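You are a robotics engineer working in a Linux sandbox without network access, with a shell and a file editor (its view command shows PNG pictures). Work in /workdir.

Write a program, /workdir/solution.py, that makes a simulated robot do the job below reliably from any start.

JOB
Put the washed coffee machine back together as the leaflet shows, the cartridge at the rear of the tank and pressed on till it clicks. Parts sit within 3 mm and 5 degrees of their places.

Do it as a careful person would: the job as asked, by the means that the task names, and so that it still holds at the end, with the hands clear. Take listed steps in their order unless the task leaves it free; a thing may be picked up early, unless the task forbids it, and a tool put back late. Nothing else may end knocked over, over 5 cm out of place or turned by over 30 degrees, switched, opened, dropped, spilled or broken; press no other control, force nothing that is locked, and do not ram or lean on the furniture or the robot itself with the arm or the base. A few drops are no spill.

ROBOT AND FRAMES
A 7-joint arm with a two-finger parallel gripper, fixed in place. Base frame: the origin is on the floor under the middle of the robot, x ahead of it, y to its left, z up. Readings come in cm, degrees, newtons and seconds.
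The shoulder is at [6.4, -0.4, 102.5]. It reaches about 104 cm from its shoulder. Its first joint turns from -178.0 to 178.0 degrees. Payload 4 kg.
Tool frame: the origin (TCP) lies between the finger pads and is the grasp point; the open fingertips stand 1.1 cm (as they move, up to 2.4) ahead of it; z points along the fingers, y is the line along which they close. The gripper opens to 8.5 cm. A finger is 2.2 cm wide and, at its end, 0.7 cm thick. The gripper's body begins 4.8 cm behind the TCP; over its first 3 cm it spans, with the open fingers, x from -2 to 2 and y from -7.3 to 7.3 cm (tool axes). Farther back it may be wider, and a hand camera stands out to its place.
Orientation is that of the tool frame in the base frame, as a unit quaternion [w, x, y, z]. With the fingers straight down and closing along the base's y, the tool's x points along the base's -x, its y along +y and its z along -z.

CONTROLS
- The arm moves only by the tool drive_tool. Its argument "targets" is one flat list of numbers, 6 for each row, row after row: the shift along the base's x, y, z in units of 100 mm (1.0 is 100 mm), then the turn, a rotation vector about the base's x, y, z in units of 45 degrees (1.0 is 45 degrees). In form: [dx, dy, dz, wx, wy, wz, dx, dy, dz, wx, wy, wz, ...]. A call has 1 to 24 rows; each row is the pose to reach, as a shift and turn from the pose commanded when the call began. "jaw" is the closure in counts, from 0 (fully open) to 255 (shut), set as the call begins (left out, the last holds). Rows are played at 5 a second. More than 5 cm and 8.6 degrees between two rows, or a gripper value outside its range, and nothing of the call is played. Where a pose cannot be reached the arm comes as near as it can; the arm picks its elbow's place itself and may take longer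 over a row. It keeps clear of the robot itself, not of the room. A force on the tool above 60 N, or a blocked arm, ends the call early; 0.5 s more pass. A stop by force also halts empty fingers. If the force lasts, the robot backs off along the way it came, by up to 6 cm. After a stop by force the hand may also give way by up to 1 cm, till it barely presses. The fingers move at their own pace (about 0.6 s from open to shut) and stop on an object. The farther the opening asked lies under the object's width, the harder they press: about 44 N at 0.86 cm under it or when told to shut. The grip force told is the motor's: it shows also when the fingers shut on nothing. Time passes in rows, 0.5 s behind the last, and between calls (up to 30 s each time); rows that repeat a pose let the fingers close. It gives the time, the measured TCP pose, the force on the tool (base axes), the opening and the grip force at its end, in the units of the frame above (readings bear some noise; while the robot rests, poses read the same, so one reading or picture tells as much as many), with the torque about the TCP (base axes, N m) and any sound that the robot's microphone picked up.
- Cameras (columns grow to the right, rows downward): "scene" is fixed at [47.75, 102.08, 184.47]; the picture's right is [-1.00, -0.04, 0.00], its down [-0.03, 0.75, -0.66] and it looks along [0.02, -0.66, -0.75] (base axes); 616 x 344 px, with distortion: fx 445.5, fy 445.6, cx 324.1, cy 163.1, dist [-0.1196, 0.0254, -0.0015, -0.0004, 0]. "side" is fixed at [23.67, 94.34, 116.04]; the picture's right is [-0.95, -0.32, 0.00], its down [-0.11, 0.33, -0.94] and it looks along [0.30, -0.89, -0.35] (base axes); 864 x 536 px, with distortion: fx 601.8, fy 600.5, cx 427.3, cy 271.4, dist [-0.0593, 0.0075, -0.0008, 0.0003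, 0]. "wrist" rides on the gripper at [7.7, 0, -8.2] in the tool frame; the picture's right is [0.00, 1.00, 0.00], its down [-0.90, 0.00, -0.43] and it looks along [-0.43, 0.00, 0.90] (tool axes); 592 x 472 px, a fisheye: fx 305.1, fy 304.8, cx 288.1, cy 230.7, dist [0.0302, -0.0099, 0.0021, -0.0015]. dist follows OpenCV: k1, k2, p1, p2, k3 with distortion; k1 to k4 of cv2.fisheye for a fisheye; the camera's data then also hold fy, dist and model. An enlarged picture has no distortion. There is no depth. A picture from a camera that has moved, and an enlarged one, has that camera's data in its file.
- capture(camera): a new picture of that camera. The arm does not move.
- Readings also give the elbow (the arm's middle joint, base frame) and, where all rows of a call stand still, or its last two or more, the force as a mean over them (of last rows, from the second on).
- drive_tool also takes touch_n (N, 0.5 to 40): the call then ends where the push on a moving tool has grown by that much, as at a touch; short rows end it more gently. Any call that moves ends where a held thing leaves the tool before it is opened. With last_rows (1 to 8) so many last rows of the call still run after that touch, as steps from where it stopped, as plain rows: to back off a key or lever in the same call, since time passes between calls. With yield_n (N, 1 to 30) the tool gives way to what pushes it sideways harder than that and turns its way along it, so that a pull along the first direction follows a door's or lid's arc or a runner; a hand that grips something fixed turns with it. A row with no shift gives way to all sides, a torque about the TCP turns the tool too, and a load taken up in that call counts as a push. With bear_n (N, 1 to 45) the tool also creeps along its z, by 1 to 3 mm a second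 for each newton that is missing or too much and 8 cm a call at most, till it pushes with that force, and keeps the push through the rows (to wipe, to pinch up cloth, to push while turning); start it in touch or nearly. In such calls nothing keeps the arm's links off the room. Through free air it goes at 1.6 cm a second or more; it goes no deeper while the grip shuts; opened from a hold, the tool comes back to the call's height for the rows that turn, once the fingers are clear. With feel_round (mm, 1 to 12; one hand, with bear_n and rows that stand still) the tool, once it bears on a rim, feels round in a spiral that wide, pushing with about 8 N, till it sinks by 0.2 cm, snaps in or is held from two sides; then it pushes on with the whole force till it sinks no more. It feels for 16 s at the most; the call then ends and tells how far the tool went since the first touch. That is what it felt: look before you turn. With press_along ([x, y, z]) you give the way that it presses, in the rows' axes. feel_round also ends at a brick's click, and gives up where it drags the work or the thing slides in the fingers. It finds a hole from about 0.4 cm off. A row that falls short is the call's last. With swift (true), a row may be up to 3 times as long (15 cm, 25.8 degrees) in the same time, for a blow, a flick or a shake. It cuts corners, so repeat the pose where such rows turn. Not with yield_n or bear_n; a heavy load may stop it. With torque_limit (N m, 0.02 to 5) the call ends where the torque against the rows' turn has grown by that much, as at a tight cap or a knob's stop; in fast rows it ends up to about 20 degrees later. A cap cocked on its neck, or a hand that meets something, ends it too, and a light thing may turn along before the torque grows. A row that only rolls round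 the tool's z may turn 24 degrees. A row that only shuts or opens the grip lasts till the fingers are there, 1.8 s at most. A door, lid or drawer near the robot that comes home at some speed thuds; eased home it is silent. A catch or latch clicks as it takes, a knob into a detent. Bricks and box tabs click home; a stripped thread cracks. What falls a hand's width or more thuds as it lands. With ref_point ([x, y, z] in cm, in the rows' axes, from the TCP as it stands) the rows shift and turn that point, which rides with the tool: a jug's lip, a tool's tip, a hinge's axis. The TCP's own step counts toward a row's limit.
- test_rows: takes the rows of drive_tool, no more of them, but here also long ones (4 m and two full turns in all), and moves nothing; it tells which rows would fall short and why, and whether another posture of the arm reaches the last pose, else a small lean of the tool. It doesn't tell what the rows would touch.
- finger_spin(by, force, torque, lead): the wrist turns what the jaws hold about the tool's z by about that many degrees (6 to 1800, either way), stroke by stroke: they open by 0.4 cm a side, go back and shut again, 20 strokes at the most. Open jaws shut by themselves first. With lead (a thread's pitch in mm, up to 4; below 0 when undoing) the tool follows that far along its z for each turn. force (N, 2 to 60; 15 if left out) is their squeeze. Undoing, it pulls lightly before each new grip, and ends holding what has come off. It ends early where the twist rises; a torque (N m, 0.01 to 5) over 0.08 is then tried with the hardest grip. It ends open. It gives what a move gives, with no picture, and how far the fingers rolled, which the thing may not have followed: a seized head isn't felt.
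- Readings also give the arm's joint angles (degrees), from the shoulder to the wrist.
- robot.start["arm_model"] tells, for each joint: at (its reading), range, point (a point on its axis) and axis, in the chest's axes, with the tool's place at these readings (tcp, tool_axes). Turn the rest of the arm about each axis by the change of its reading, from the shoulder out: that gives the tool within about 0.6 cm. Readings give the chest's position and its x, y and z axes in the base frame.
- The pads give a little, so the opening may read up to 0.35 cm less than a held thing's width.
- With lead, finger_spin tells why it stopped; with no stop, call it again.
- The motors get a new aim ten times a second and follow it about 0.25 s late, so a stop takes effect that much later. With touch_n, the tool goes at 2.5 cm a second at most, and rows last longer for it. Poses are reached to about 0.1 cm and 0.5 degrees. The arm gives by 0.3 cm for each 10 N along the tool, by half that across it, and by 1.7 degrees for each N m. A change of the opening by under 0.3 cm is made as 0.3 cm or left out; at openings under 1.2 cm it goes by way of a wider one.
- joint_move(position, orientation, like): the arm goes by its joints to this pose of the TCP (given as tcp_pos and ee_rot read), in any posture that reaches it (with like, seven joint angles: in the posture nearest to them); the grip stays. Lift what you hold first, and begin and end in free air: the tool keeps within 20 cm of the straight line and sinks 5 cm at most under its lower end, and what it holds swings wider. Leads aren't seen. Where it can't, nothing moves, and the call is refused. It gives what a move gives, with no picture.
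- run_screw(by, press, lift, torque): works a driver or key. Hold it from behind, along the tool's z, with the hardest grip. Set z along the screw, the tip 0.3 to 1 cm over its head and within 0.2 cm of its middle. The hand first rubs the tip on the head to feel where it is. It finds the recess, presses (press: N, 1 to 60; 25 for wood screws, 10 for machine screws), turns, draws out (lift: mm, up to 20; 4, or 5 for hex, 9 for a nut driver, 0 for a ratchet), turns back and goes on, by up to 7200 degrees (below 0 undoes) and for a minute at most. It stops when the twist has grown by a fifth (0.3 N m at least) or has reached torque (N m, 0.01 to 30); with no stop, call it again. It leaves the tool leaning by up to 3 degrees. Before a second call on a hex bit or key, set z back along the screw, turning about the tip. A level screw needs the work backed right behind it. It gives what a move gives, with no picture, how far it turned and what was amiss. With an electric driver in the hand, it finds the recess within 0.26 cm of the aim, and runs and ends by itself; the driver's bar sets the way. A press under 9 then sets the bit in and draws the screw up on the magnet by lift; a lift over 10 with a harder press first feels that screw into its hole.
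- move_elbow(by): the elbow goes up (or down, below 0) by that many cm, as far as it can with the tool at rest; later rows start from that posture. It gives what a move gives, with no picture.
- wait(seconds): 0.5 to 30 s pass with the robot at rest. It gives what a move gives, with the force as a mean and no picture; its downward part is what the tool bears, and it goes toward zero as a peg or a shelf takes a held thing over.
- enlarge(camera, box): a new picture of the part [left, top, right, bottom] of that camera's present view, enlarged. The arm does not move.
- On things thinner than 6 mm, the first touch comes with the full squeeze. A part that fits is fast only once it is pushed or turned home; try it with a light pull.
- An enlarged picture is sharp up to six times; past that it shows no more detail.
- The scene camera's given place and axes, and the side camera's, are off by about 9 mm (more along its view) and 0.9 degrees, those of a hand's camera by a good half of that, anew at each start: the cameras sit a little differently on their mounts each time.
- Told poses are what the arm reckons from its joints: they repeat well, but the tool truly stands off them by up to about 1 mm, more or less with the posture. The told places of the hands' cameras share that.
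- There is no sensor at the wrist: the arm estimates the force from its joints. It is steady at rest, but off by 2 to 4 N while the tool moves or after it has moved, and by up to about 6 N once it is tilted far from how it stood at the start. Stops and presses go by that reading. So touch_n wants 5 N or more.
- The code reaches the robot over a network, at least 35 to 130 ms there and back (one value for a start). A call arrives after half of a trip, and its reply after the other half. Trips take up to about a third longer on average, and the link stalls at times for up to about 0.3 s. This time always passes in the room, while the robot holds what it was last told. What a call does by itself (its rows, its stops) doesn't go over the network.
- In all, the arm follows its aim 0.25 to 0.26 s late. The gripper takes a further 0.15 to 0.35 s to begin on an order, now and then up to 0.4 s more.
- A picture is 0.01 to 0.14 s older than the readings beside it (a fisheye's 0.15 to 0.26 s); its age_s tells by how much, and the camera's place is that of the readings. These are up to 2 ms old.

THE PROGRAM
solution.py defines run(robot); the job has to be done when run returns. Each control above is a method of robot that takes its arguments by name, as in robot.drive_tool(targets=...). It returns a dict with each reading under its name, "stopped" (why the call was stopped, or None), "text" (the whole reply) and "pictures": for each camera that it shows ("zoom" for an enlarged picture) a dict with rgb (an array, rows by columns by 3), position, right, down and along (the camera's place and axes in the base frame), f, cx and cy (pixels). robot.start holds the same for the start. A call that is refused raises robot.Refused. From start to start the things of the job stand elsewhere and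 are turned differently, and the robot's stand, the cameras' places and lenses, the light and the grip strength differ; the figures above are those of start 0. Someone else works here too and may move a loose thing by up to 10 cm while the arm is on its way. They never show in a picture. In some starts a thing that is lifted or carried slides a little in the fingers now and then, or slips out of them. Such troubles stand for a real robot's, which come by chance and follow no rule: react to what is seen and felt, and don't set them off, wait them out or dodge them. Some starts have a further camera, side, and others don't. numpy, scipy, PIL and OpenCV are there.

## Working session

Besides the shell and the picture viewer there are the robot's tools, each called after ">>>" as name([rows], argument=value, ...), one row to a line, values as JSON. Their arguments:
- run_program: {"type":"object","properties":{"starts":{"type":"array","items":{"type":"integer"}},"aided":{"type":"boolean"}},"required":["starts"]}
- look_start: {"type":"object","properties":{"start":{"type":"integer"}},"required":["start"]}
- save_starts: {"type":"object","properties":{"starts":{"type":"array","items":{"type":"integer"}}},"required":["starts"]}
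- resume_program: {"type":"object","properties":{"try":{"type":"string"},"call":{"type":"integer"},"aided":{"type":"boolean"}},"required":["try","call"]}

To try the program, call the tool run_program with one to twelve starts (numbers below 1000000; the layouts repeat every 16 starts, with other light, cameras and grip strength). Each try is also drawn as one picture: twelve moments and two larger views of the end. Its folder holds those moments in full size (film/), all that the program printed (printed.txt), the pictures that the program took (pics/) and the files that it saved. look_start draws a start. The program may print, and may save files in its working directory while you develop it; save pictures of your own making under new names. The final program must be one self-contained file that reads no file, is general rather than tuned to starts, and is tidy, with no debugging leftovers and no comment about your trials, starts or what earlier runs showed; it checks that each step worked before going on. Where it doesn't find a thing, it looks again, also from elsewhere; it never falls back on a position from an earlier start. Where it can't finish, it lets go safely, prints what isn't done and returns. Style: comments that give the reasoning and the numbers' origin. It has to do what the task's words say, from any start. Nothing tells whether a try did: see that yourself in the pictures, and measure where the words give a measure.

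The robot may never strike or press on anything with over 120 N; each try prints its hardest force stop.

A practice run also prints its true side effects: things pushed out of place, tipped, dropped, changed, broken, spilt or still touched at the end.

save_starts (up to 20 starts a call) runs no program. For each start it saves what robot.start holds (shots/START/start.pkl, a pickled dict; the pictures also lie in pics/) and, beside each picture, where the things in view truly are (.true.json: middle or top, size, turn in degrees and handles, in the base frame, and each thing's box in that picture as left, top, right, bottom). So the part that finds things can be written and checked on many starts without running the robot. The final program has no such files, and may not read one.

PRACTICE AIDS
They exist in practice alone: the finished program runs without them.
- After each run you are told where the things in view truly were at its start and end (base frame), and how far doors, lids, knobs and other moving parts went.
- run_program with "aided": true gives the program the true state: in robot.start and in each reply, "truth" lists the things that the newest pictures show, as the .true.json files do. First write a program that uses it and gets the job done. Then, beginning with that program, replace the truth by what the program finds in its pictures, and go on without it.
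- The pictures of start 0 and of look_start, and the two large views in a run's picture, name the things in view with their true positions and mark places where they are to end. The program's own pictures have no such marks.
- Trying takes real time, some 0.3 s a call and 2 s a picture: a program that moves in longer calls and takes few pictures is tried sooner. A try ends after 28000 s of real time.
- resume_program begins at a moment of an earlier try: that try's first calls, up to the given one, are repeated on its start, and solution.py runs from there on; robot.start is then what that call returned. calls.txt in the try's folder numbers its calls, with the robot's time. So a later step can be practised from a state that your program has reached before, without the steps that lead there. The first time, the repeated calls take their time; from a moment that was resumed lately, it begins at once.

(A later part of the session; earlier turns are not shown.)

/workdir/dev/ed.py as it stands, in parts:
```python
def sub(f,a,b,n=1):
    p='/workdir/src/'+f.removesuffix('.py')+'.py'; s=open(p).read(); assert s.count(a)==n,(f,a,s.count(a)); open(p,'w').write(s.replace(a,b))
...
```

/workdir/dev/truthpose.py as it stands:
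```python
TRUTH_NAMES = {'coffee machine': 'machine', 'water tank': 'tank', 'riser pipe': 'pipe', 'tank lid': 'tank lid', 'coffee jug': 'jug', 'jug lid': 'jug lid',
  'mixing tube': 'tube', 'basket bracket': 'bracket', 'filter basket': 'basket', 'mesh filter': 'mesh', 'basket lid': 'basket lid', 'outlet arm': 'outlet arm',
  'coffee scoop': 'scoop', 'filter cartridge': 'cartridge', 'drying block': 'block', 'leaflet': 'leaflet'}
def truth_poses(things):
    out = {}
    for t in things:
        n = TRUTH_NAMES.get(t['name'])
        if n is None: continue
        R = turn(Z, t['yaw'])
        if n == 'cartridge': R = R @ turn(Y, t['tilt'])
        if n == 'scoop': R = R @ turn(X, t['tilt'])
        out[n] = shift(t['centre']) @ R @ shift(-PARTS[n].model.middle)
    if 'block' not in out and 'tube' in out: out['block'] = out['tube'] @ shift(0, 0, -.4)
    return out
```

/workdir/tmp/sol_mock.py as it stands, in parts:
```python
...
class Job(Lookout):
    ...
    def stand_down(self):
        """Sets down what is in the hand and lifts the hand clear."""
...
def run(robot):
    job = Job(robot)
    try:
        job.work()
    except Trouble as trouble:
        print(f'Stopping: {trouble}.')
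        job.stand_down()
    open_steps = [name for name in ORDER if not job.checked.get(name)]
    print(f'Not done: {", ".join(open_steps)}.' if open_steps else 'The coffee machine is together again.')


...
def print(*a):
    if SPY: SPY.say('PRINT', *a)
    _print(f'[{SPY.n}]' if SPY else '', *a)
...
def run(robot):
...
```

```bash
cd /workdir/dev && cat > e1.py <<'EOF'
from ed import *
sub('h_job','''        print(f'Stopping: {trouble}.')
        job.stand_down()
''','''        print(f'Stopping: {trouble}.')
    job.stand_down()
''')
EOF
cat ed.py; PYTHONPATH=. python3 e1.py; cd ..; ./dv; cp solution.py tmp/sol_mock.py; SOL=/workdir/tmp/sol_mock.py python3 -c "
import resource,subprocess,sys
subprocess.run([sys.executable,'dev/mock.py','15'],stdout=subprocess.DEVNULL); print(resource.getrusage(resource.RUSAGE_CHILDREN).ru_maxrss/1e3,'MB')"; free -m; tail -5 tmp/mock15/log.txt; cat dev/spy.py | head -70
```

```text
def sub(f,a,b,n=1):
    p='/workdir/src/'+f.removesuffix('.py')+'.py'; s=open(p).read(); assert s.count(a)==n,(f,a,s.count(a)); open(p,'w').write(s.replace(a,b))
def between(f,a,b,new):
    p='/workdir/src/'+f.removesuffix('.py')+'.py'; s=open(p).read(); i=s.index(a); j=s.index(b,i) if b else len(s); open(p,'w').write(s[:i]+new+s[j:])
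2659 lines
176.98 MB
               total        used        free      shared  buff/cache   available
Mem:            3984         362        3371          13         499        3621
Swap:              0           0           0
[ 531  823.8]  < measure (0.8, np.True_)  (0.0s)
[ 532  825.3] . drive 5 {'touch_n': 12.0} [ 60.62  21.23 115.54] F [0 0 0] w 8.5 q [40 16  0 87 49 56 14]  
[ 532  825.3] PRINT The coffee machine is together again.
[ 532  825.3] PRINT 
[ 532  825.3] PRINT calls 532 time 825.2999999999996 cpu 91
import pickle, time as _time, traceback
np.set_printoptions(suppress=True, precision=2, linewidth=200)
class Spy:
    def __init__(s, r):
        s.r = r; s.start = r.start; s.Refused = r.Refused; s.n = 0; s.t = r.start.get('time_s', 0)
        s.things = {t['name']: t for t in r.start.get('truth', []) or []}; s.fresh = set(); s.log = open('log.txt', 'w'); s.depth = 0
    def say(s, *a):
        _print(f'[{s.n:4d} {s.t:6.1f}]', ' ' * s.depth + ' '.join(str(x) for x in a), file=s.log, flush=True)
    def __getattr__(s, k):
        f = getattr(s.r, k)
        def g(**kw):
            try: rep = f(**kw)
            except Exception as e:
                s.n += 1; s.say('REFUSED', k, e); raise
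            s.n += 1; s.t = rep.get('time_s', s.t)
            if rep.get('truth') and k in ('enlarge', 'capture'):
                s.fresh = {t['name'] for t in rep['truth']}
                for t in rep['truth']: s.things[t['name']] = t
            if k not in ('enlarge', 'capture'):
                o = {a: b for a, b in kw.items() if a not in ('targets', 'position', 'orientation', 'like')}
                snd = [(a, b) for a, b in rep.items() if 'sound' in a or 'hear' in a]
                s.say('.', k[:5], len(kw.get('targets', [])) // 6, o or '', np.array(rep['tcp_pos']), 'F', np.array(rep.get('mean force', rep['contact_force'])), 'w', rep['gripper_width'],
                      'q', np.round(rep['joint angles']).astype(int), rep['stopped'] or '', snd or '')
                if rep.get('heard') and rep['heard'] != 'snap': print('HEARD', s.n, rep['heard'], JOB.held)
            return rep
        return g
SPY = None; JOB = None; SHOTS = []
def errors(names):
    out = []
    tp = truth_poses([t for n, t in SPY.things.items() if n in SPY.fresh])
    for n in names:
        pose = JOB.in_hand()[0][1] if n == JOB.held else JOB.scene.poses.get(n)
        if pose is None or n not in tp or n in ('leaflet', 'block'): continue
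        m = PARTS[n].model; t = [t for t in SPY.things.values() if TRUTH_NAMES.get(t['name']) == n][0]
        d = apply(pose, m.middle + (n == 'machine') * np.array([0, 0.2, -0.125])) - t['centre']; k = PARTS[n].turns
        yaw = (heading(pose[:3, 0]) - t['yaw'] + 180 / k) % (360 / k) - 180 / k if k else 0
        out.append(f"{n}: d{d} yaw {yaw:.1f} tilt {angle_between(pose[:3, 2], Z):.1f}/{t.get('tilt', 0)}")
    return '; '.join(out)
def state():
    return dict(poses={k: v.copy() for k, v in JOB.scene.poses.items()}, bases=dict(JOB.scene.bases), table=JOB.scene.table.copy(), mount=JOB.camera.mount.copy(), held=JOB.held, grip=JOB.grip,
                width=JOB.width, lost=dict(JOB.lost), n=SPY.n, t=SPY.t, tool=JOB.arm.pose, angles=JOB.arm.angles, opening=JOB.arm.opening,
                extra={k: copy.deepcopy(v) for k, v in vars(JOB).items() if k not in ('arm', 'scene', 'camera', 'held', 'grip', 'width', 'lost')}, things=dict(SPY.things), fresh=set(SPY.fresh))
def traced(cls, name, after=None, keep=False):
    f = getattr(cls, name)
    def g(self, *a, **kw):
        SPY.say('>', name, *[x for x in a if isinstance(x, str)]); SPY.depth += 1; t = _time.process_time()
        if keep: SHOTS.append(dict(kind='state', what=name, args=[x for x in a if isinstance(x, str)], **state()))
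        try: r = f(self, *a, **kw)
        except Exception as e:
            SPY.depth -= 1; SPY.say('<!', name, repr(e)); raise
        SPY.depth -= 1
        if after: SPY.say('<', name, after(self, r, *a), f'({_time.process_time() - t:.1f}s)')
        return r
    setattr(cls, name, g)
def describe(pl):
    out = []
    for st, g in pl.path:
        w = st.cost[:, g].argmin(); T = st.tool(w, g)
        out.append(f"{st.base or 't'}[{angle_between(T[:3,2],-Z):.0f}{'r%d'%st.ways[w][1] if st.ways[w][1] else ''}{'f%.1f'%st.ways[w][2] if st.ways[w][2] else ''} c{st.cost[w,g]:.1f}]")
    gs = [g for _, g in pl.path[::2]]
    return ' '.join(out) + ' grips ' + ' '.join(f'{apply(pl.grips[g],(0,0,fingertip(pl.widths[g])))}a{heading(pl.grips[g][:3,1]):.0f}w{pl.widths[g]:.1f}/c{pl.costs[g]:.1f}' for g in gs)
_fit = fit
def fit(views, guesses, others, *a, **kw):
    before = [g.pose.copy() for g in guesses]
    _fit(views, guesses, others, *a, **kw)
    names = {id(p.model): n for n, p in PARTS.items()}
    for g, b in zip(guesses, before):
        m = g.bodies[0][0]
        SPY.say('fit', names.get(id(m)), f'sup {g.support:.2f} n {g.count} moved', apply(g.pose, m.middle) - apply(b, m.middle), rotvec(g.pose @ inv(b)))
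_view = Camera.view
```

>>> run_program(starts=[1113,1114,1115,1116,1117,1118,1119,1110,1107,1111], aided=true)

```text
start 1113: the program ran to its end; ended at 1132 s after 584 calls; force stops 0; side effects: none; picture: runs/028_start1113/film.png
truly, at the start (base frame, cm): coffee machine middle [64.0, 2.1, 82.5], turned -80.0 degrees; water tank middle [63.4, 24.7, 79.0], turned 97.0 degrees; riser pipe middle [51.1, 34.0, 80.2], turned -89.0 degrees; tank lid middle [62.8, 35.5, 75.2], turned -61.0 degrees; coffee jug middle [72.3, -24.5, 78.0], turned 74.0 degrees; jug lid middle [52.4, -46.1, 75.1], turned -46.0 degrees; mixing tube middle [51.2, 27.0, 78.6], turned -89.0 degrees; basket bracket middle [47.6, -12.8, 75.4], turned -91.0 degrees; filter basket middle [46.1, -28.9, 77.0], turned -10.0 degrees; mesh filter middle [48.2, 7.4, 76.3], turned 147.0 degrees; basket lid middle [59.3, -30.9, 75.8], turned 94.0 degrees; outlet arm middle [42.8, 36.7, 75.2], turned 92.0 degrees; coffee scoop middle [76.3, 25.1, 74.9], turned 96.0 degrees; filter cartridge middle [61.1, 47.0, 75.3], turned -154.0 degrees; drying block middle [51.2, 27.0, 75.6], turned -89.0 degrees
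truly, at the end (base frame, cm): coffee machine middle [64.0, 2.1, 82.5], turned -80.0 degrees; water tank middle [62.4, 10.5, 90.0], turned -80.0 degrees; riser pipe middle [62.5, 10.5, 91.2], turned 87.0 degrees; tank lid middle [62.4, 10.5, 95.6], turned -80.0 degrees; coffee jug middle [65.2, -4.8, 80.6], turned -80.0 degrees; jug lid middle [64.9, -2.7, 85.0], turned 10.0 degrees; mixing tube middle [64.9, -2.7, 82.8], turned -140.0 degrees; basket bracket middle [64.4, -0.4, 89.3], turned -80.0 degrees; filter basket middle [64.9, -2.7, 90.2], turned -26.0 degrees; mesh filter middle [64.9, -2.9, 90.0], turned 133.0 degrees; basket lid middle [64.8, -2.8, 94.5], turned -100.0 degrees; outlet arm middle [63.7, 3.8, 97.0], turned -80.0 degrees; coffee scoop middle [58.5, 3.3, 81.2], turned -81.0 degrees; filter cartridge middle [65.6, 11.0, 89.8], turned 90.0 degrees
truly, parts that move: microwave start button slides from 0 (shut) to 2 (open) mm: -0 at the start, -0 to -0 on the way, -0 at the end
[79] Trying again: the cartridge has slipped out of the fingers.
[432] The basket lid doesn't sit well and is set right.
[582] The coffee machine is together again.
[584] OFF: 
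[584] calls 584 time 1131.2 cpu 142

start 1114: the program ran to its end; ended at 1155 s after 613 calls; force stops 0; side effects: none; picture: runs/028_start1114/film.png
truly, at the start (base frame, cm): coffee machine middle [59.4, -6.3, 82.5], turned -92.0 degrees; water tank middle [59.0, 15.4, 79.0], turned -98.0 degrees; riser pipe middle [42.6, 33.8, 80.2], turned -98.0 degrees; tank lid middle [72.1, 31.0, 75.2], turned 95.0 degrees; coffee jug middle [63.6, -32.6, 78.0], turned -172.0 degrees; jug lid middle [66.9, -45.8, 75.1], turned -67.0 degrees; mixing tube middle [41.7, 26.9, 78.6], turned -98.0 degrees; basket bracket middle [40.5, -17.8, 75.4], turned -147.0 degrees; filter basket middle [44.6, -32.5, 77.0], turned -70.0 degrees; mesh filter middle [42.3, 1.2, 76.3], turned -84.0 degrees; basket lid middle [52.9, -45.1, 75.8], turned -96.0 degrees; outlet arm middle [75.8, 15.7, 75.2], turned 81.0 degrees; coffee scoop middle [49.8, 13.2, 74.9], turned -3.0 degrees; filter cartridge middle [65.9, 40.6, 75.3], turned -52.0 degrees
truly, at the end (base frame, cm): coffee machine middle [59.4, -6.3, 82.5], turned -92.0 degrees; water tank middle [59.6, 2.3, 90.0], turned -92.0 degrees; riser pipe middle [59.6, 2.2, 91.2], turned -92.0 degrees; tank lid middle [59.7, 2.3, 95.6], turned 88.0 degrees; coffee jug middle [59.2, -13.3, 80.6], turned -92.0 degrees; jug lid middle [59.3, -11.3, 85.0], turned -85.0 degrees; mixing tube middle [59.2, -11.2, 82.8], turned -92.0 degrees; basket bracket middle [59.3, -8.9, 89.3], turned -92.0 degrees; filter basket middle [59.3, -11.2, 90.2], turned 21.0 degrees; mesh filter middle [59.3, -11.2, 90.0], turned -84.0 degrees; basket lid middle [59.3, -11.2, 94.5], turned 126.0 degrees; outlet arm middle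 [59.5, -4.6, 97.0], turned -92.0 degrees; coffee scoop middle [54.3, -4.0, 81.2], turned -91.0 degrees; filter cartridge middle [62.9, 2.1, 89.9], turned -168.0 degrees
truly, parts that move: microwave start button slides from 0 (shut) to 2 (open) mm: -0 at the start, -0 to -0 on the way, -0 at the end
[81] Trying again: the cartridge has slipped out of the fingers.
[223] Trying again: the tank lid is not where it was.
[370] HEARD 370 thud bracket
[371] Trying again: the bracket has slipped out of the fingers.
[611] The coffee machine is together again.
[613] OFF: 
[613] calls 613 time 1154.6 cpu 149

start 1115: the program ran to its end; ended at 997 s after 462 calls; force stops 0; side effects: none; picture: runs/028_start1115/film.png
truly, at the start (base frame, cm): coffee machine middle [55.3, 41.6, 82.5], turned -49.0 degrees; water tank middle [39.2, 52.9, 79.0], turned 149.0 degrees; riser pipe middle [18.0, 51.6, 80.2], turned -40.0 degrees; tank lid middle [35.5, 70.0, 75.2], turned -26.0 degrees; coffee jug middle [77.2, 29.6, 78.0], turned -69.0 degrees; jug lid middle [84.6, 13.1, 75.1], turned 99.0 degrees; mixing tube middle [23.3, 47.1, 78.6], turned -40.0 degrees; basket bracket middle [47.3, 18.2, 75.4], turned -47.0 degrees; filter basket middle [59.3, 4.7, 77.0], turned -75.0 degrees; mesh filter middle [63.8, 20.8, 76.3], turned -63.0 degrees; basket lid middle [73.8, -4.2, 75.8], turned -175.0 degrees; outlet arm middle [36.6, 30.7, 75.2], turned -171.0 degrees; coffee scoop middle [6.9, 58.1, 74.9], turned 58.0 degrees; filter cartridge middle [15.4, 66.5, 75.3], turned -176.0 degrees; drying block middle [23.3, 47.1, 75.6], turned -40.0 degrees
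truly, at the end (base frame, cm): coffee machine middle [55.3, 41.6, 82.5], turned -49.0 degrees; water tank middle [49.7, 48.0, 90.0], turned -49.0 degrees; riser pipe middle [39.3, 49.1, 79.8], turned -117.0 degrees; tank lid middle [35.5, 70.0, 75.2], turned -26.0 degrees; coffee jug middle [77.2, 29.6, 78.0], turned -69.0 degrees; jug lid middle [84.6, 13.1, 75.1], turned 99.0 degrees; mixing tube middle [23.3, 47.1, 78.6], turned -40.0 degrees; basket bracket middle [47.3, 18.2, 75.4], turned -47.0 degrees; filter basket middle [59.3, 4.7, 77.0], turned -75.0 degrees; mesh filter middle [63.8, 20.8, 76.3], turned -63.0 degrees; basket lid middle [73.8, -4.2, 75.8], turned -175.0 degrees; outlet arm middle [36.6, 30.7, 75.2], turned -171.0 degrees; coffee scoop middle [6.9, 58.1, 74.9], turned 58.0 degrees; filter cartridge middle [52.2, 50.1, 89.8], turned -132.0 degrees
truly, parts that move: microwave start button slides from 0 (shut) to 2 (open) mm: -0 at the start, -0 to -0 on the way, -0 at the end
[146] HEARD 146 thud pipe
[147] Trying again: the pipe has slipped out of the fingers.
[198] Trying again: no grip gets the pipe to its place.
[307] Trying again: no grip gets the pipe to its place.
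[459] Stopping: the pipe is nowhere to be seen.
[460] Not done: pipe, tank lid, jug, jug lid, tube, bracket, basket, mesh, basket lid, scoop, outlet arm.
[462] OFF: pipe [ -7.66  -7.15 -11.4 ] yaw 0 tilt 0; tank lid [-25.92   3.69 -20.47] yaw 23 tilt 0; jug [16.59  8.66 -2.63] yaw -20 tilt 0; jug lid [35.73  3.42 -9.9 ] yaw 0 tilt 0; tube [-30.14 -20.54  -4.2 ] yaw 0 tilt 0; bracket [  9.82 -21.39 -13.99] yaw 2 tilt 0; basket [ 25.47 -21.19 -13.27] yaw 0 tilt 0; mesh [ 16.27  -7.23 -13.73] yaw 0 tilt 0; basket lid [ 41.8  -16.09 -18.73] yaw 0 tilt 0; scoop [-42.01 -20.5   -6.4 ] yaw 107 tilt 90; outlet arm [ -2.29 -21.26 -21.9 ] yaw -122 tilt 0
[462] calls 462 time 996.7 cpu 197

start 1116: the program ran to its end; ended at 1068 s after 558 calls; force stops 0; side effects: none; picture: runs/028_start1116/film.png
truly, at the start (base frame, cm): coffee machine middle [67.9, 17.8, 82.5], turned -89.0 degrees; water tank middle [74.8, 36.7, 79.0], turned -98.0 degrees; riser pipe middle [50.2, 52.2, 80.2], turned -85.0 degrees; tank lid middle [65.5, 57.1, 75.2], turned 8.0 degrees; coffee jug middle [76.6, -3.3, 78.0], turned 8.0 degrees; jug lid middle [65.5, -34.3, 75.1], turned -176.0 degrees; mixing tube middle [50.9, 45.2, 78.6], turned -85.0 degrees; basket bracket middle [51.9, -0.4, 75.4], turned -91.0 degrees; filter basket middle [52.3, -19.1, 77.0], turned 108.0 degrees; mesh filter middle [63.0, -0.4, 76.3], turned -95.0 degrees; basket lid middle [72.4, -16.9, 75.8], turned -99.0 degrees; outlet arm middle [51.7, 23.2, 75.2], turned -140.0 degrees; coffee scoop middle [48.4, 35.6, 75.1], turned -166.0 degrees; filter cartridge middle [62.0, 42.1, 75.3], turned 67.0 degrees
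truly, at the end (base frame, cm): coffee machine middle [67.9, 17.8, 82.5], turned -89.0 degrees; water tank middle [67.7, 26.4, 90.0], turned -89.0 degrees; riser pipe middle [67.7, 26.4, 91.2], turned -180.0 degrees; tank lid middle [67.6, 26.4, 95.6], turned -89.0 degrees; coffee jug middle [68.1, 10.8, 80.6], turned -89.0 degrees; jug lid middle [68.0, 12.9, 85.0], turned -58.0 degrees; mixing tube middle [68.0, 12.8, 82.8], turned -75.0 degrees; basket bracket middle [68.0, 15.2, 89.3], turned -89.0 degrees; filter basket middle [68.0, 12.9, 90.2], turned -176.0 degrees; mesh filter middle [68.0, 12.9, 90.0], turned 59.0 degrees; basket lid middle [68.0, 12.9, 94.5], turned 4.0 degrees; outlet arm middle [67.8, 19.7, 97.0], turned -89.0 degrees; coffee scoop middle [62.6, 19.9, 81.2], turned -88.0 degrees; filter cartridge middle [71.0, 26.4, 89.8], turned -168.0 degrees
truly, parts that move: microwave start button slides from 0 (shut) to 2 (open) mm: -0 at the start, -0 to -0 on the way, -0 at the end
[53] Trying again: the tank has slipped out of the fingers.
[556] The coffee machine is together again.
[558] OFF: 
[558] calls 558 time 1067.1 cpu 126

start 1117: the program ran to its end; ended at 1466 s after 748 calls; force stops 0; side effects: none; picture: runs/028_start1117/film.png
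truly, at the start (base frame, cm): coffee machine middle [67.3, 0.5, 82.5], turned -91.0 degrees; water tank middle [66.3, 19.5, 79.0], turned -74.0 degrees; riser pipe middle [49.3, 29.8, 80.2], turned -81.0 degrees; tank lid middle [53.2, 3.8, 75.2], turned 150.0 degrees; coffee jug middle [79.6, -21.8, 78.0], turned 171.0 degrees; jug lid middle [76.7, -43.4, 75.1], turned 121.0 degrees; mixing tube middle [50.3, 22.9, 78.6], turned -81.0 degrees; basket bracket middle [52.4, -11.7, 75.4], turned -92.0 degrees; filter basket middle [52.9, -26.2, 77.0], turned -81.0 degrees; mesh filter middle [64.2, -22.4, 76.3], turned -95.0 degrees; basket lid middle [62.1, -42.0, 75.8], turned -143.0 degrees; outlet arm middle [78.1, 26.6, 75.2], turned 112.0 degrees; coffee scoop middle [79.3, 7.9, 74.9], turned -45.0 degrees; filter cartridge middle [60.4, 46.3, 75.3], turned -41.0 degrees; drying block middle [50.3, 22.9, 75.6], turned -81.0 degrees
truly, at the end (base frame, cm): coffee machine middle [67.3, 0.5, 82.5], turned -91.0 degrees; water tank middle [67.3, 9.1, 90.0], turned -90.0 degrees; riser pipe middle [67.3, 9.1, 91.2], turned 180.0 degrees; tank lid middle [67.3, 9.1, 95.6], turned 90.0 degrees; coffee jug middle [67.3, -6.5, 80.6], turned -91.0 degrees; jug lid middle [67.2, -4.5, 85.0], turned -178.0 degrees; mixing tube middle [67.2, -4.5, 82.8], turned -91.0 degrees; basket bracket middle [67.3, -2.1, 89.3], turned -91.0 degrees; filter basket middle [67.2, -4.4, 90.2], turned -84.0 degrees; mesh filter middle [67.2, -4.5, 90.0], turned 101.0 degrees; basket lid middle [67.2, -4.4, 94.5], turned 6.0 degrees; outlet arm middle [67.3, 2.3, 97.0], turned -90.0 degrees; coffee scoop middle [62.1, 2.8, 81.2], turned -92.0 degrees; filter cartridge middle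 [70.6, 9.0, 89.8], turned 170.0 degrees
truly, parts that move: microwave start button slides from 0 (shut) to 2 (open) mm: -0 at the start, -0 to -0 on the way, -0 at the end
[501] HEARD 501 thud outlet arm
[502] Trying again: the outlet arm has slipped out of the fingers.
[539] Trying again: the outlet arm stops 1.3 cm short.
[542] Trying again: the outlet arm has slipped out of the fingers.
[589] Trying again: the outlet arm is 0.2 cm and 13 degrees off its line.
[611] HEARD 611 thud None
[722] The outlet arm doesn't sit well and is set right.
[746] The coffee machine is together again.
[748] OFF: 
[748] calls 748 time 1466.0 cpu 191

start 1118: the program ran to its end; ended at 930 s after 497 calls; force stops 0; side effects: none; picture: runs/028_start1118/film.png
truly, at the start (base frame, cm): coffee machine middle [68.9, -3.2, 82.5], turned -88.0 degrees; water tank middle [71.7, 20.4, 79.0], turned 69.0 degrees; riser pipe middle [60.5, 30.1, 80.2], turned -93.0 degrees; tank lid middle [56.7, 43.0, 75.2], turned 159.0 degrees; coffee jug middle [77.4, -27.1, 78.0], turned 20.0 degrees; jug lid middle [79.6, -43.4, 75.1], turned -172.0 degrees; mixing tube middle [60.1, 23.1, 78.6], turned -93.0 degrees; basket bracket middle [52.6, -10.9, 75.4], turned -76.0 degrees; filter basket middle [50.3, -37.6, 77.0], turned -121.0 degrees; mesh filter middle [62.3, -24.7, 76.3], turned -82.0 degrees; basket lid middle [63.5, -45.7, 75.8], turned 175.0 degrees; outlet arm middle [80.1, 5.1, 75.2], turned -93.0 degrees; coffee scoop middle [47.8, 7.1, 74.9], turned 28.0 degrees; filter cartridge middle [48.5, 19.5, 75.3], turned -24.0 degrees
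truly, at the end (base frame, cm): coffee machine middle [68.9, -3.2, 82.5], turned -88.0 degrees; water tank middle [68.6, 5.4, 90.0], turned -88.0 degrees; riser pipe middle [68.5, 5.4, 91.2], turned -177.0 degrees; tank lid middle [68.5, 5.4, 95.6], turned 92.0 degrees; coffee jug middle [69.2, -10.1, 80.6], turned -87.0 degrees; jug lid middle [69.1, -8.1, 85.0], turned -77.0 degrees; mixing tube middle [69.1, -8.1, 82.8], turned -88.0 degrees; basket bracket middle [69.1, -5.8, 89.3], turned -88.0 degrees; filter basket middle [69.1, -8.1, 90.2], turned -89.0 degrees; mesh filter middle [69.2, -8.1, 90.0], turned 71.0 degrees; basket lid middle [69.1, -8.1, 94.5], turned -155.0 degrees; outlet arm middle [68.7, -1.4, 97.0], turned -88.0 degrees; coffee scoop middle [63.5, -1.2, 81.3], turned -88.0 degrees; filter cartridge middle [71.8, 5.5, 89.8], turned 155.0 degrees
truly, parts that move: microwave start button slides from 0 (shut) to 2 (open) mm: -0 at the start, -0 to -0 on the way, -0 at the end
[495] The coffee machine is together again.
[497] OFF: 
[497] calls 497 time 930.0 cpu 112

start 1119: the program ran to its end; ended at 1261 s after 605 calls; force stops 0; side effects: none; picture: runs/028_start1119/film.png
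truly, at the start (base frame, cm): coffee machine middle [79.1, 16.9, 82.5], turned -1.0 degrees; water tank middle [65.7, 32.5, 79.0], turned -149.0 degrees; riser pipe middle [50.7, 38.3, 80.2], turned -95.0 degrees; tank lid middle [71.3, 50.3, 75.2], turned -40.0 degrees; coffee jug middle [70.8, -21.0, 78.0], turned -67.0 degrees; jug lid middle [74.4, -40.6, 75.1], turned -56.0 degrees; mixing tube middle [50.1, 31.3, 78.6], turned -95.0 degrees; basket bracket middle [65.5, -0.7, 75.4], turned 20.0 degrees; filter basket middle [43.8, -12.1, 77.0], turned 35.0 degrees; mesh filter middle [57.5, -15.0, 76.3], turned -103.0 degrees; basket lid middle [52.7, -38.3, 75.8], turned 56.0 degrees; outlet arm middle [53.5, 8.3, 75.2], turned -98.0 degrees; coffee scoop middle [40.4, 20.0, 74.9], turned -49.0 degrees; filter cartridge middle [56.1, 51.4, 75.3], turned 101.0 degrees; drying block middle [50.1, 31.3, 75.6], turned -95.0 degrees
truly, at the end (base frame, cm): coffee machine middle [79.1, 16.9, 82.5], turned -1.0 degrees; water tank middle [70.7, 17.2, 90.0], turned -1.0 degrees; riser pipe middle [70.7, 17.2, 91.2], turned 180.0 degrees; tank lid middle [70.6, 17.2, 95.6], turned -1.0 degrees; coffee jug middle [86.2, 17.0, 80.6], turned 6.0 degrees; jug lid middle [84.2, 16.8, 85.0], turned 48.0 degrees; mixing tube middle [84.2, 16.8, 82.8], turned -76.0 degrees; basket bracket middle [81.7, 16.9, 89.3], turned -1.0 degrees; filter basket middle [84.0, 16.9, 90.2], turned -8.0 degrees; mesh filter middle [84.1, 16.9, 90.0], turned -16.0 degrees; basket lid middle [84.0, 16.9, 94.5], turned 159.0 degrees; outlet arm middle [77.4, 17.0, 97.0], turned -1.0 degrees; coffee scoop middle [76.8, 11.8, 81.2], turned -2.0 degrees; filter cartridge middle [70.8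, 20.4, 89.8], turned -116.0 degrees
truly, parts that move: microwave start button slides from 0 (shut) to 2 (open) mm: -0 at the start, -0 to -0 on the way, -0 at the end
[603] Not done: jug.
[605] OFF: cartridge [0.14 0.15 0.1 ] yaw 0 tilt 1; jug [ 0.26  0.22 -0.03] yaw 7 tilt 0
[605] calls 605 time 1260.9 cpu 163

start 1110: the program ran to its end; ended at 1168 s after 616 calls; force stops 0; side effects: none; picture: runs/028_start1110/film.png
truly, at the start (base frame, cm): coffee machine middle [67.3, 10.4, 82.5], turned 92.0 degrees; water tank middle [83.9, 12.7, 79.0], turned -13.0 degrees; riser pipe middle [49.9, 41.8, 80.2], turned -96.0 degrees; tank lid middle [86.4, 30.0, 75.2], turned -83.0 degrees; coffee jug middle [75.8, -11.3, 78.0], turned -78.0 degrees; jug lid middle [67.5, -42.5, 75.1], turned -105.0 degrees; mixing tube middle [49.2, 34.8, 78.6], turned -96.0 degrees; basket bracket middle [54.0, -11.6, 75.4], turned -92.0 degrees; filter basket middle [49.6, -31.3, 77.0], turned 144.0 degrees; mesh filter middle [64.2, -9.7, 76.3], turned 85.0 degrees; basket lid middle [67.5, -25.7, 75.8], turned 170.0 degrees; outlet arm middle [51.5, 10.5, 75.2], turned -134.0 degrees; coffee scoop middle [54.0, 20.8, 74.9], turned -62.0 degrees; filter cartridge middle [64.6, 35.7, 75.3], turned 75.0 degrees
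truly, at the end (base frame, cm): coffee machine middle [67.3, 10.4, 82.5], turned 92.0 degrees; water tank middle [67.6, 1.9, 90.0], turned 92.0 degrees; riser pipe middle [67.6, 1.9, 91.2], turned -177.0 degrees; tank lid middle [67.6, 2.0, 95.6], turned -88.0 degrees; coffee jug middle [67.2, 17.3, 80.7], turned 92.0 degrees; jug lid middle [67.1, 15.3, 85.1], turned -41.0 degrees; mixing tube middle [67.2, 15.3, 82.9], turned -73.0 degrees; basket bracket middle [67.2, 13.0, 89.3], turned 92.0 degrees; filter basket middle [67.2, 15.3, 90.2], turned 179.0 degrees; mesh filter middle [67.2, 15.3, 90.0], turned 86.0 degrees; basket lid middle [67.2, 15.4, 94.5], turned -100.0 degrees; outlet arm middle [67.3, 8.8, 97.0], turned 92.0 degrees; coffee scoop middle [72.6, 8.4, 81.2], turned 92.0 degrees; filter cartridge middle [64.4, 1.8, 89.7], turned -156.0 degrees
truly, parts that move: microwave start button slides from 0 (shut) to 2 (open) mm: -0 at the start, -0 to -0 on the way, -0 at the end
[52] HEARD 52 thud tank
[53] Trying again: the tank has slipped out of the fingers.
[141] Trying again: the tank has slipped out of the fingers.
[614] The coffee machine is together again.
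[616] OFF: 
[616] calls 616 time 1167.2 cpu 145

start 1107: the program ran to its end; ended at 1194 s after 663 calls; force stops 0; side effects: none; picture: runs/028_start1107/film.png
truly, at the start (base frame, cm): coffee machine middle [69.2, 29.6, 82.5], turned -41.0 degrees; water tank middle [58.2, 47.9, 79.0], turned -60.0 degrees; riser pipe middle [29.5, 34.4, 80.2], turned -49.0 degrees; tank lid middle [47.3, 55.0, 75.2], turned -109.0 degrees; coffee jug middle [86.3, 11.6, 78.0], turned -52.0 degrees; jug lid middle [98.2, 5.9, 75.1], turned 136.0 degrees; mixing tube middle [34.2, 29.2, 78.6], turned -49.0 degrees; basket bracket middle [60.1, 4.7, 75.4], turned -45.0 degrees; filter basket middle [71.7, -7.2, 77.0], turned -40.0 degrees; mesh filter middle [67.1, 11.3, 76.3], turned -46.0 degrees; basket lid middle [88.8, -10.7, 75.8], turned -68.0 degrees; outlet arm middle [52.6, 21.8, 75.2], turned -41.0 degrees; coffee scoop middle [47.2, 11.9, 74.9], turned -31.0 degrees; filter cartridge middle [46.2, 39.3, 75.3], turned 59.0 degrees; drying block middle [34.2, 29.2, 75.6], turned -49.0 degrees
truly, at the end (base frame, cm): coffee machine middle [69.2, 29.6, 82.5], turned -41.0 degrees; water tank middle [62.8, 35.1, 90.0], turned -41.0 degrees; riser pipe middle [62.8, 35.1, 91.2], turned -11.0 degrees; tank lid middle [62.8, 35.2, 95.6], turned -41.0 degrees; coffee jug middle [74.5, 25.1, 80.6], turned -41.0 degrees; jug lid middle [73.0, 26.3, 85.0], turned -161.0 degrees; mixing tube middle [73.0, 26.4, 82.8], turned -36.0 degrees; basket bracket middle [71.2, 27.9, 89.3], turned -41.0 degrees; filter basket middle [73.0, 26.4, 90.2], turned -19.0 degrees; mesh filter middle [73.1, 26.4, 90.0], turned 46.0 degrees; basket lid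 middle [73.0, 26.4, 94.5], turned -79.0 degrees; outlet arm middle [68.0, 30.7, 97.0], turned -41.0 degrees; coffee scoop middle [64.2, 27.0, 81.2], turned -41.0 degrees; filter cartridge middle [64.9, 37.5, 89.8], turned -129.0 degrees
truly, parts that move: microwave start button slides from 0 (shut) to 2 (open) mm: -0 at the start, -0 to -0 on the way, -0 at the end
[48] Trying again: the tank is not where it was.
[661] The coffee machine is together again.
[663] OFF: 
[663] calls 663 time 1193.6 cpu 139

start 1111: the program ran to its end; ended at 1256 s after 637 calls; force stops 0; side effects: cm arm on the floor; picture: runs/028_start1111/film.png
truly, at the start (base frame, cm): coffee machine middle [50.3, 38.7, 82.5], turned -34.0 degrees; water tank middle [40.1, 59.4, 79.0], turned -155.0 degrees; riser pipe middle [15.1, 52.1, 80.2], turned -46.0 degrees; tank lid middle [27.6, 74.7, 75.2], turned 67.0 degrees; coffee jug middle [75.7, 29.1, 78.0], turned -43.0 degrees; jug lid middle [87.2, 16.7, 75.1], turned 92.0 degrees; mixing tube middle [20.0, 47.0, 78.6], turned -46.0 degrees; basket bracket middle [47.7, 16.2, 75.4], turned -49.0 degrees; filter basket middle [57.8, 2.3, 77.0], turned 85.0 degrees; mesh filter middle [64.9, 22.6, 76.3], turned 127.0 degrees; basket lid middle [74.7, 7.5, 75.8], turned -110.0 degrees; outlet arm middle [31.0, 27.3, 75.2], turned 137.0 degrees; coffee scoop middle [33.8, 31.9, 74.9], turned -133.0 degrees; filter cartridge middle [21.9, 58.7, 75.3], turned -112.0 degrees; drying block middle [20.0, 47.0, 75.6], turned -46.0 degrees
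truly, at the end (base frame, cm): coffee machine middle [50.3, 38.7, 82.5], turned -34.0 degrees; water tank middle [43.3, 43.6, 90.0], turned -35.0 degrees; riser pipe middle [43.4, 43.6, 91.2], turned -35.0 degrees; tank lid middle [43.3, 43.6, 95.6], turned -36.0 degrees; coffee jug middle [56.1, 34.8, 80.6], turned -35.0 degrees; jug lid middle [54.5, 35.9, 85.0], turned 145.0 degrees; mixing tube middle [54.5, 35.9, 82.8], turned 129.0 degrees; basket bracket middle [52.5, 37.3, 89.3], turned -34.0 degrees; filter basket middle [54.3, 35.9, 90.2], turned -58.0 degrees; mesh filter middle [54.5, 36.0, 90.0], turned 168.0 degrees; basket lid middle [54.3, 35.9, 94.5], turned -73.0 degrees; outlet arm middle [22.3, 17.2, 1.1], turned 109.0 degrees; coffee scoop middle [45.6, 35.7, 81.3], turned -35.0 degrees; filter cartridge middle [45.2, 46.3, 89.8], turned -130.0 degrees
[46] Trying again: the tank is not where it was.
[102] Trying again: the cartridge has slipped out of the fingers.
[247] Trying again: the tank lid has slipped out of the fingers.
[569] HEARD 569 thud, thud None
[569] Trying again: the outlet arm has slipped out of the fingers.
[634] Stopping: the outlet arm is nowhere to be seen.
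[635] Not done: outlet arm.
[637] OFF: cartridge [0.02 0.25 0.1 ] yaw 0 tilt 1; outlet arm [ -9.44 -33.48 -96.  ] yaw 143 tilt 90
[637] calls 637 time 1255.0 cpu 228
```

```bash
cd /workdir; W=190 ./lg 028_start1115 132 200 'fit |view' | head -120
```

```text
[ 132 290.6] . drive 5 {'jaw': 189} [19.96 50.1 92.15] F [-0.08 0.46 -0.13] w 2.23 q [ 61 32 -3 91 -22 54 88] 
[ 135 291.8] . drive 1 {'touch_n': 12.0} [19.95 50.12 92.02] F [-0.7 0.8 -0.1] w 2.23 q [ 61 32 -3 91 -22 54 88] 
[ 137 294.9] . drive 12 {'touch_n': 7.0} [18.97 50.92 88.88] F [-0.4 0.3 0.7] w 2.23 q [ 61 35 -5 93 -22 49 89] 
[ 139 297.7] . drive 10 {'touch_n': 7.0} [18.38 51.36 86.46] F [ 0.3 -0.5 0.5] w 2.23 q [ 63 37 -4 94 -24 46 90] 
[ 140 299.7] . drive 5 {'jaw': 255} [18.37 51.38 86.58] F [ 0.03 -0.27 0.59] w 1.21 q [ 63 37 -4 94 -24 47 90] 
[ 141 302.2] . drive 7 {'touch_n': 20} [18.33 51.4 90.54] F [-1.7 1.4 -1.3] w 1.21 q [ 63 34 -3 91 -22 52 87] 
[ 142 302.2] > refit_held
[ 142 302.2] < refit_held True pipe: d[-0.02 -0.01 0.01] yaw 0.0 tilt 0.3/1 (0.0s)
[ 142 302.2] < take pipe: d[-0.02 -0.01 0.01] yaw 0.0 tilt 0.3/1; machine: d[ 0.04 -0.04 0. ] yaw -0.2 tilt 0.0/0 (1.0s)
[ 142 302.2] > put pipe
[ 142 302.2] > next_step
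[ 142 302.2] < next_step machine[20 c0.4] grips [-0.37 -0.02 9.88]a90w1.2/c0.0 (0.1s)
[ 142 302.2] > travel
[ 143 303.7] . drive 2 [18.34 51.43 93.76] F [-0.6 1. 0.2] w 1.21 q [ 63 32 -3 88 -21 57 85] 
[ 144 305.1] . drive 2 [18.32 51.41 96.76] F [-1. 0.4 -0.8] w 1.21 q [ 63 30 -3 86 -20 61 83] 
[ 145 309.3] . joint 0 [ 39.16 49.09 104.59] F [-1.2 -0.2 -0.1] w 1.21 q [52 29 -1 70 -5 66 22] 
[ 146 310.6] . drive 3 [ 39.22 49.1 112.02] F [-0.6 1.3 1. ] w 0.0 q [52 28 -1 58 -4 79 21] stopped in row 3: the held thing left the tool; the commanded pose is now the measured one [('hear
[ 146 310.6] PRINT HEARD 146 thud pipe
[ 147 312.6] . drive 5 {'jaw': 210} [ 39.22 49.12 112.02] F [-0.78 -0.47 -0.2 ] w 1.48 q [52 28 -1 57 -4 80 21] 
[ 147 312.6] <! travel Trouble('the pipe has slipped out of the fingers')
[ 147 312.6] <! put Trouble('the pipe has slipped out of the fingers')
[ 147 312.6] PRINT Trying again: the pipe has slipped out of the fingers.
[ 147 312.6] > travel
[ 148 314.9] . joint 0 [ 35.4 44.58 108.39] F [ 0.1 -0.4 0.4] w 1.48 q [58 22 1 73 1 74 -7] 
[ 149 317.3] . drive 5 {'jaw': 0} [ 35.42 44.61 108.34] F [ 0.49 -0.34 0.49] w 8.51 q [58 22 1 73 1 74 -7] 
[ 150 318.2] . drive 1 {'touch_n': 12.0} [ 35.42 44.42 108.33] F [-0.7 0.4 -0.1] w 8.51 q [57 22 1 74 1 73 -7] 
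[ 151 318.2] > find_in_holder pipe
[ 151 318.2] < find_in_holder False (0.3s)
[ 151 318.2] > find pipe
[ 151 318.2] < find False (0.4s)
[ 151 318.2] > travel
[ 152 318.2] REFUSED joint_move it found no way there; nothing moved
[ 153 322.2] . drive 12 [ 18.65 43.5 101.63] F [-0.1 0.4 -0.8] w 8.51 q [ 87 17 -14 106 48 62 -12] 
[ 154 323.0] . drive 1 {'touch_n': 12.0} [ 18.77 43.39 101.66] F [-1. 0. 1.2] w 8.51 q [ 86 16 -14 106 47 62 -10] 
[ 155 323.0] > travel
[ 156 326.1] . joint 0 [28.92 33.08 96.68] F [-0.3 -0.1 0.1] w 8.51 q [ 52 20 -6 98 5 66 -13] 
[ 157 329.0] . joint 0 [ 45.04 30.15 102.92] F [-1.9 -0.7 0.2] w 8.51 q [ 18 23 2 91 -37 69 -16] 
[ 158 329.8] . drive 1 {'touch_n': 12.0} [ 44.9 30.23 102.84] F [-1.7 -1.1 -0.8] w 8.51 q [ 19 23 2 91 -37 69 -16] 
[ 159 329.8] > find_in_holder pipe
[ 159 329.8] < find_in_holder False (0.6s)
[ 159 329.8] > find pipe
[ 159 329.8] < find False (1.7s)
[ 159 329.8] > travel
[ 160 335.1] . joint 0 [ 45.88 43.53 111.45] F [-1. -0.9 0.5] w 8.51 q [47 31 -1 53 0 84 3] 
[ 161 335.9] . drive 1 {'touch_n': 12.0} [ 45.91 43.5 111.54] F [-1.1 -1.2 0.3] w 8.51 q [46 31 -1 54 0 84 3] 
[ 162 335.9] > travel
[ 163 341.1] . joint 0 [ 44.64 43.91 111.32] F [ 0.3 0.6 -0.6] w 8.51 q [ 49 25 2 64 -3 73 -78] 
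[ 164 341.9] . drive 1 {'touch_n': 12.0} [ 44.66 43.9 111.32] F [ 0.3 0.6 -0.6] w 8.51 q [ 49 25 2 64 -3 73 -78] 
[ 165 341.9] > find_in_holder pipe
[ 165 341.9] < find_in_holder False (0.3s)
[ 165 341.9] > travel
[ 166 346.7] . joint 0 [ 35.42 44.51 114.43] F [-0.3 0.1 0.8] w 8.51 q [56 22 -2 61 2 85 -8] 
[ 167 347.6] . drive 1 {'touch_n': 12.0} [ 35.41 44.5 114.45] F [-0.3 0. 0.9] w 8.51 q [56 22 -2 61 2 85 -8] 
[ 168 347.6] > travel
[ 169 352.3] . joint 0 [ 33.13 44.51 114.06] F [ 0.6 0.4 -0.7] w 8.51 q [62 19 0 69 7 79 69] 
[ 170 353.1] . drive 1 {'touch_n': 12.0} [ 33.17 44.41 114.06] F [-0.2 -0.5 0.2] w 8.51 q [62 18 0 69 7 79 69] 
[ 171 353.1] > travel
[ 172 361.6] . joint 0 [ 39.19 43.36 114.52] F [-0.8 0.4 -0.7] w 8.51 q [ 48 26 0 55 -8 90 -80] 
[ 173 362.4] . drive 1 {'touch_n': 12.0} [ 39.17 43.46 114.51] F [-0.6 0.5 -0.6] w 8.51 q [ 48 26 0 56 -8 89 -80] 
[ 174 362.4] > find pipe
[ 174 362.4] < find False (7.6s)
[ 174 362.4] > travel
[ 175 373.2] . joint 0 [ 9.37 56.22 116.79] F [-0.2 0.3 0. ] w 8.51 q [ 92 22 -3 60 14 81 -44] 
[ 176 374.0] . drive 1 {'touch_n': 12.0} [ 9.41 56.06 116.74] F [-1.2 -0.1 -0.9] w 8.51 q [ 92 22 -3 61 15 80 -45] 
[ 177 374.0] > travel
[ 178 376.4] . joint 0 [ 28.73 47.19 118.46] F [0.2 1.1 0.3] w 8.51 q [ 65 22 -1 54 4 92 -16] 
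[ 179 377.2] . drive 1 {'touch_n': 12.0} [ 28.72 47.2 118.47] F [0.1 1.2 0.4] w 8.51 q [ 65 22 -1 54 4 92 -16] 
[ 180 377.2] > travel
[ 181 379.6] . joint 0 [ 44.31 31.61 118.43] F [-0.2 2.1 -0.4] w 8.51 q [37 18 -1 61 -2 90 12] 
[ 182 380.4] . drive 1 {'touch_n': 12.0} [ 44.29 31.63 118.5 ] F [0.5 0.1 0.6] w 8.51 q [37 18 -1 61 -2 90 12] 
[ 183 380.4] > travel
[ 184 382.6] . joint 0 [ 58.54 17.68 118.42] F [-1.4 0.5 0.4] w 8.51 q [17 27 0 46 -2 95 12] 
[ 185 383.5] . drive 1 {'touch_n': 12.0} [ 58.56 17.66 118.52] F [-0.1 0. -0.2] w 8.51 q [17 27 -1 46 -2 96 13] 
[ 186 383.5] > travel
[ 187 385.4] . joint 0 [ 66.42 2.06 116.86] F [-1.3 -0.5 0.1] w 8.51 q [-2 27 0 52 -7 81 32] 
[ 188 386.2] . drive 1 {'touch_n': 12.0} [ 66.49 2.18 116.9 ] F [-0.2 -0.1 -0.2] w 8.51 q [-1 27 0 53 -6 80 32] 
[ 189 386.2] > travel
[ 190 389.2] . joint 0 [ 46.28 35.88 124.62] F [ 0.6 -1. 0.4] w 8.51 q [40 4 -6 80 8 56 4] 
[ 191 390.0] . drive 1 {'touch_n': 12.0} [ 46.33 35.85 124.65] F [ 0.5 -1.3 1.1] w 8.51 q [40 4 -6 80 7 56 5] 
[ 192 390.0] > find pipe
[ 192 390.0] < find True pipe: d[ 49.84 -57.21 -5.2 ] yaw 0.0 tilt 90.0/0 (2.7s)
[ 192 390.0] > travel
[ 193 396.6] . joint 0 [77.36 -5.08 92.11] F [ 1.6 0.1 -0.3] w 8.51 q [ -2 42 0 76 8 32 -34] 
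[ 194 398.2] . drive 1 {'touch_n': 12.0} [77.36 -5.06 91.76] F [0.5 0.1 1.4] w 8.51 q [ -2 42 0 76 8 31 -34] 
[ 195 398.2] > travel
[ 196 400.7] . joint 0 [78.38 -0.52 92.08] F [-0.3 -0.3 -0.1] w 8.51 q [ 10 48 0 66 37 48 -19] 
[ 197 401.9] . drive 3 {'touch_n': 12.0} [78.27 -0.54 91.23] F [0.9 0.3 1.5] w 8.51 q [ 11 49 1 68 38 47 -20] 
[ 198 401.9] > find pipe
[ 198 401.9] < find True pipe: d[ 50.43 -56.6 -5.2 ] yaw 0.0 tilt 90.0/0 (0.3s)
[ 198 401.9] > take pipe
[ 198 401.9] > next_step
[ 198 401.9] <! next_step NoGrip('no grip gets the pipe to its place')
[ 198 401.9] <! take NoGrip('no grip gets the pipe to its place')
[ 198 401.9] PRINT Trying again: no grip gets the pipe to its place.
[ 198 401.9] > travel
[ 199 433.0] . drive 2 [78.25 -0.53 92.09] F [-0.3 -0.8 -0.7] w 8.51 q [ 11 48 0 67 38 48 -20] 
[ 200 435.9] . joint 0 [ 72.48 -6.44 104.24] F [ 0.3 -0.2 0.5] w 8.51 q [-7 29 -1 77 -1 43 -4] 
```

```bash
cd /workdir && W=190 ./lg 028_start1111 545 572 'fit ' | head -70
```

```text
[ 545 1030.5] . drive 6 [45.53 35.68 92.49] F [0.8 1.7 0.5] w 2.49 q [ 42 35 0 80 0 64 -76] 
[ 545 1030.5] < put scoop: d[-0.06 -0.02 -4.14] yaw -0.6 tilt 0.0/0; machine: d[0.01 0.01 0.06] yaw -0.6 tilt 0.0/0 (4.1s)
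[ 545 1030.5] > sits scoop
[ 546 1030.5] view 546
[ 546 1030.5] > measure scoop
[ 546 1030.5] > settle scoop
[ 546 1030.5] < settle 0.7956665427581473 scoop: d[-0.04 -0.06 0.06] yaw 0.3 tilt 0.5/0 (0.0s)
[ 546 1030.5] < measure (np.float64(0.7956665427581473), np.True_) scoop: d[-0.04 -0.06 0.06] yaw 0.3 tilt 0.5/0 (0.1s)
[ 546 1030.5] < sits True scoop: d[-0.04 -0.06 0.06] yaw 0.3 tilt 0.5/0 (0.1s)
[ 546 1030.5] > take outlet arm
[ 546 1030.5] > tell_ends outlet arm
[ 546 1030.5] > travel
[ 547 1032.5] . drive 3 [ 45.47 35.63 100. ] F [ 1.6 0.9 -0.5] w 2.49 q [ 42 32 0 72 0 76 -76] 
[ 548 1033.7] . drive 2 [ 45.49 35.63 102.92] F [ 0.8 1.3 -0.6] w 2.49 q [ 42 31 0 67 -1 81 -76] 
[ 549 1033.7] REFUSED joint_move it found no way there; nothing moved
[ 550 1039.4] . drive 24 [24.6 30.94 95.47] F [0. 2.5 1.5] w 2.49 q [ 61 22 -31 112 43 71 14] 
[ 551 1041.8] . drive 9 [20.69 28.43 94.39] F [-0.5 1.2 -0.5] w 2.49 q [ 64 20 -43 126 54 69 48] 
[ 552 1044.1] . drive 5 {'jaw': 0} [20.68 28.45 94.41] F [-0.42 1.48 -0.4 ] w 8.51 q [ 64 20 -43 126 54 69 48] 
[ 553 1046.0] . drive 3 {'touch_n': 12.0} [20.68 28.41 91.66] F [0.3 2.2 0.3] w 8.51 q [ 67 24 -41 129 58 67 41] 
[ 554 1046.0] view 554
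[ 554 1046.0] < tell_ends None outlet arm: d[-0.07 -0.01 0.06] yaw 0.6 tilt 0.0/0 (0.7s)
[ 554 1046.0] > next_step
[ 554 1046.0] < next_step t[10 c0.0] machine[10 c0.0] grips [6.89 0. 1.21]a90w2.2/c0.3 (0.0s)
[ 554 1046.0] > travel
[ 555 1048.0] . drive 2 [20.67 28.39 93.79] F [0.4 2. 0.7] w 8.51 q [ 65 20 -42 127 55 68 46] 
[ 556 1054.8] . joint 0 [31.93 26.44 94.09] F [ 1. 0.3 -0.2] w 8.51 q [ 37 16 0 109 -12 57 -73] 
[ 557 1057.0] . drive 5 {'jaw': 159} [31.96 26.43 94.1 ] F [ 1.14 0.31 -0.1 ] w 3.17 q [ 37 16 0 109 -12 57 -73] 
[ 558 1057.0] view 558
[ 559 1057.0] view 559
[ 560 1062.5] . drive 5 {'touch_n': 12.0} [31.91 26.37 83.54] F [ 2.6 0.1 -0.7] w 3.17 q [ 36 28 -2 117 -15 38 -67] 
[ 561 1062.5] view 561
[ 562 1065.8] . drive 12 {'touch_n': 7.0} [31.47 26.76 80.15] F [0.7 1.2 0. ] w 3.17 q [ 36 32 -3 119 -16 32 -66] 
[ 563 1065.8] view 563
[ 564 1068.6] . drive 10 {'touch_n': 7.0} [31.3 26.98 77.67] F [1.4 0.5 0. ] w 3.17 q [ 36 36 -4 120 -17 27 -65] 
[ 565 1070.7] . drive 5 {'jaw': 225} [31.3 26.99 77.69] F [1.67 0.52 0.23] w 2.2 q [ 36 36 -4 120 -17 27 -65] 
[ 566 1072.2] . drive 4 [31.24 27.09 78.81] F [ 1.6 1. -1.3] w 2.2 q [ 36 34 -3 120 -17 29 -66] 
[ 567 1072.2] view 567
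[ 567 1072.2] > refit_held
[ 567 1072.2] < refit_held True outlet arm: d[ 0.06 -0.06 0.09] yaw -0.1 tilt 0.3/0 (0.0s)
[ 567 1072.2] < take outlet arm: d[ 0.06 -0.06 0.09] yaw -0.1 tilt 0.3/0; machine: d[0.01 0.01 0.06] yaw -0.6 tilt 0.0/0 (1.7s)
[ 567 1072.2] > put outlet arm
[ 567 1072.2] > next_step
[ 567 1072.2] < next_step machine[10 c0.0] grips [ 6.79 -0.01 1.24]a90w2.2/c0.0 (0.0s)
[ 567 1072.2] > travel
[ 568 1074.1] . drive 5 [31.3 27.09 90.52] F [ 1.5 -0.3 -0.2] w 0.92 q [ 39 20 0 112 -13 50 -72] stopped in row 4: the held thing left the tool; the commanded pose is now the measured one 
[ 569 1076.1] . drive 5 {'jaw': 180} [31.32 27.07 90.49] F [ 1.06 -0.93 -0.61] w 2.55 q [ 39 20 0 112 -13 50 -72] [('heard', 'thud, thud')]
[ 569 1076.1] PRINT HEARD 569 thud, thud None
[ 569 1076.1] <! travel Trouble('the outlet arm has slipped out of the fingers')
[ 569 1076.1] <! put Trouble('the outlet arm has slipped out of the fingers')
[ 569 1076.1] PRINT Trying again: the outlet arm has slipped out of the fingers.
[ 569 1076.1] > travel
[ 570 1082.5] . joint 0 [ 29.01 21.69 110.48] F [-0.1 0.6 -0.7] w 2.55 q [ 36 -7 -1 103 -7 74 34] 
[ 571 1084.9] . drive 5 {'jaw': 0} [ 29.01 21.68 110.47] F [-0.03 0.64 -0.77] w 8.51 q [ 36 -7 -1 103 -7 74 34] 
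[ 572 1085.8] . drive 1 {'touch_n': 12.0} [ 29.01 21.69 110.47] F [ 0. 0.6 -0.8] w 8.51 q [ 36 -7 -1 103 -7 74 34] 
```

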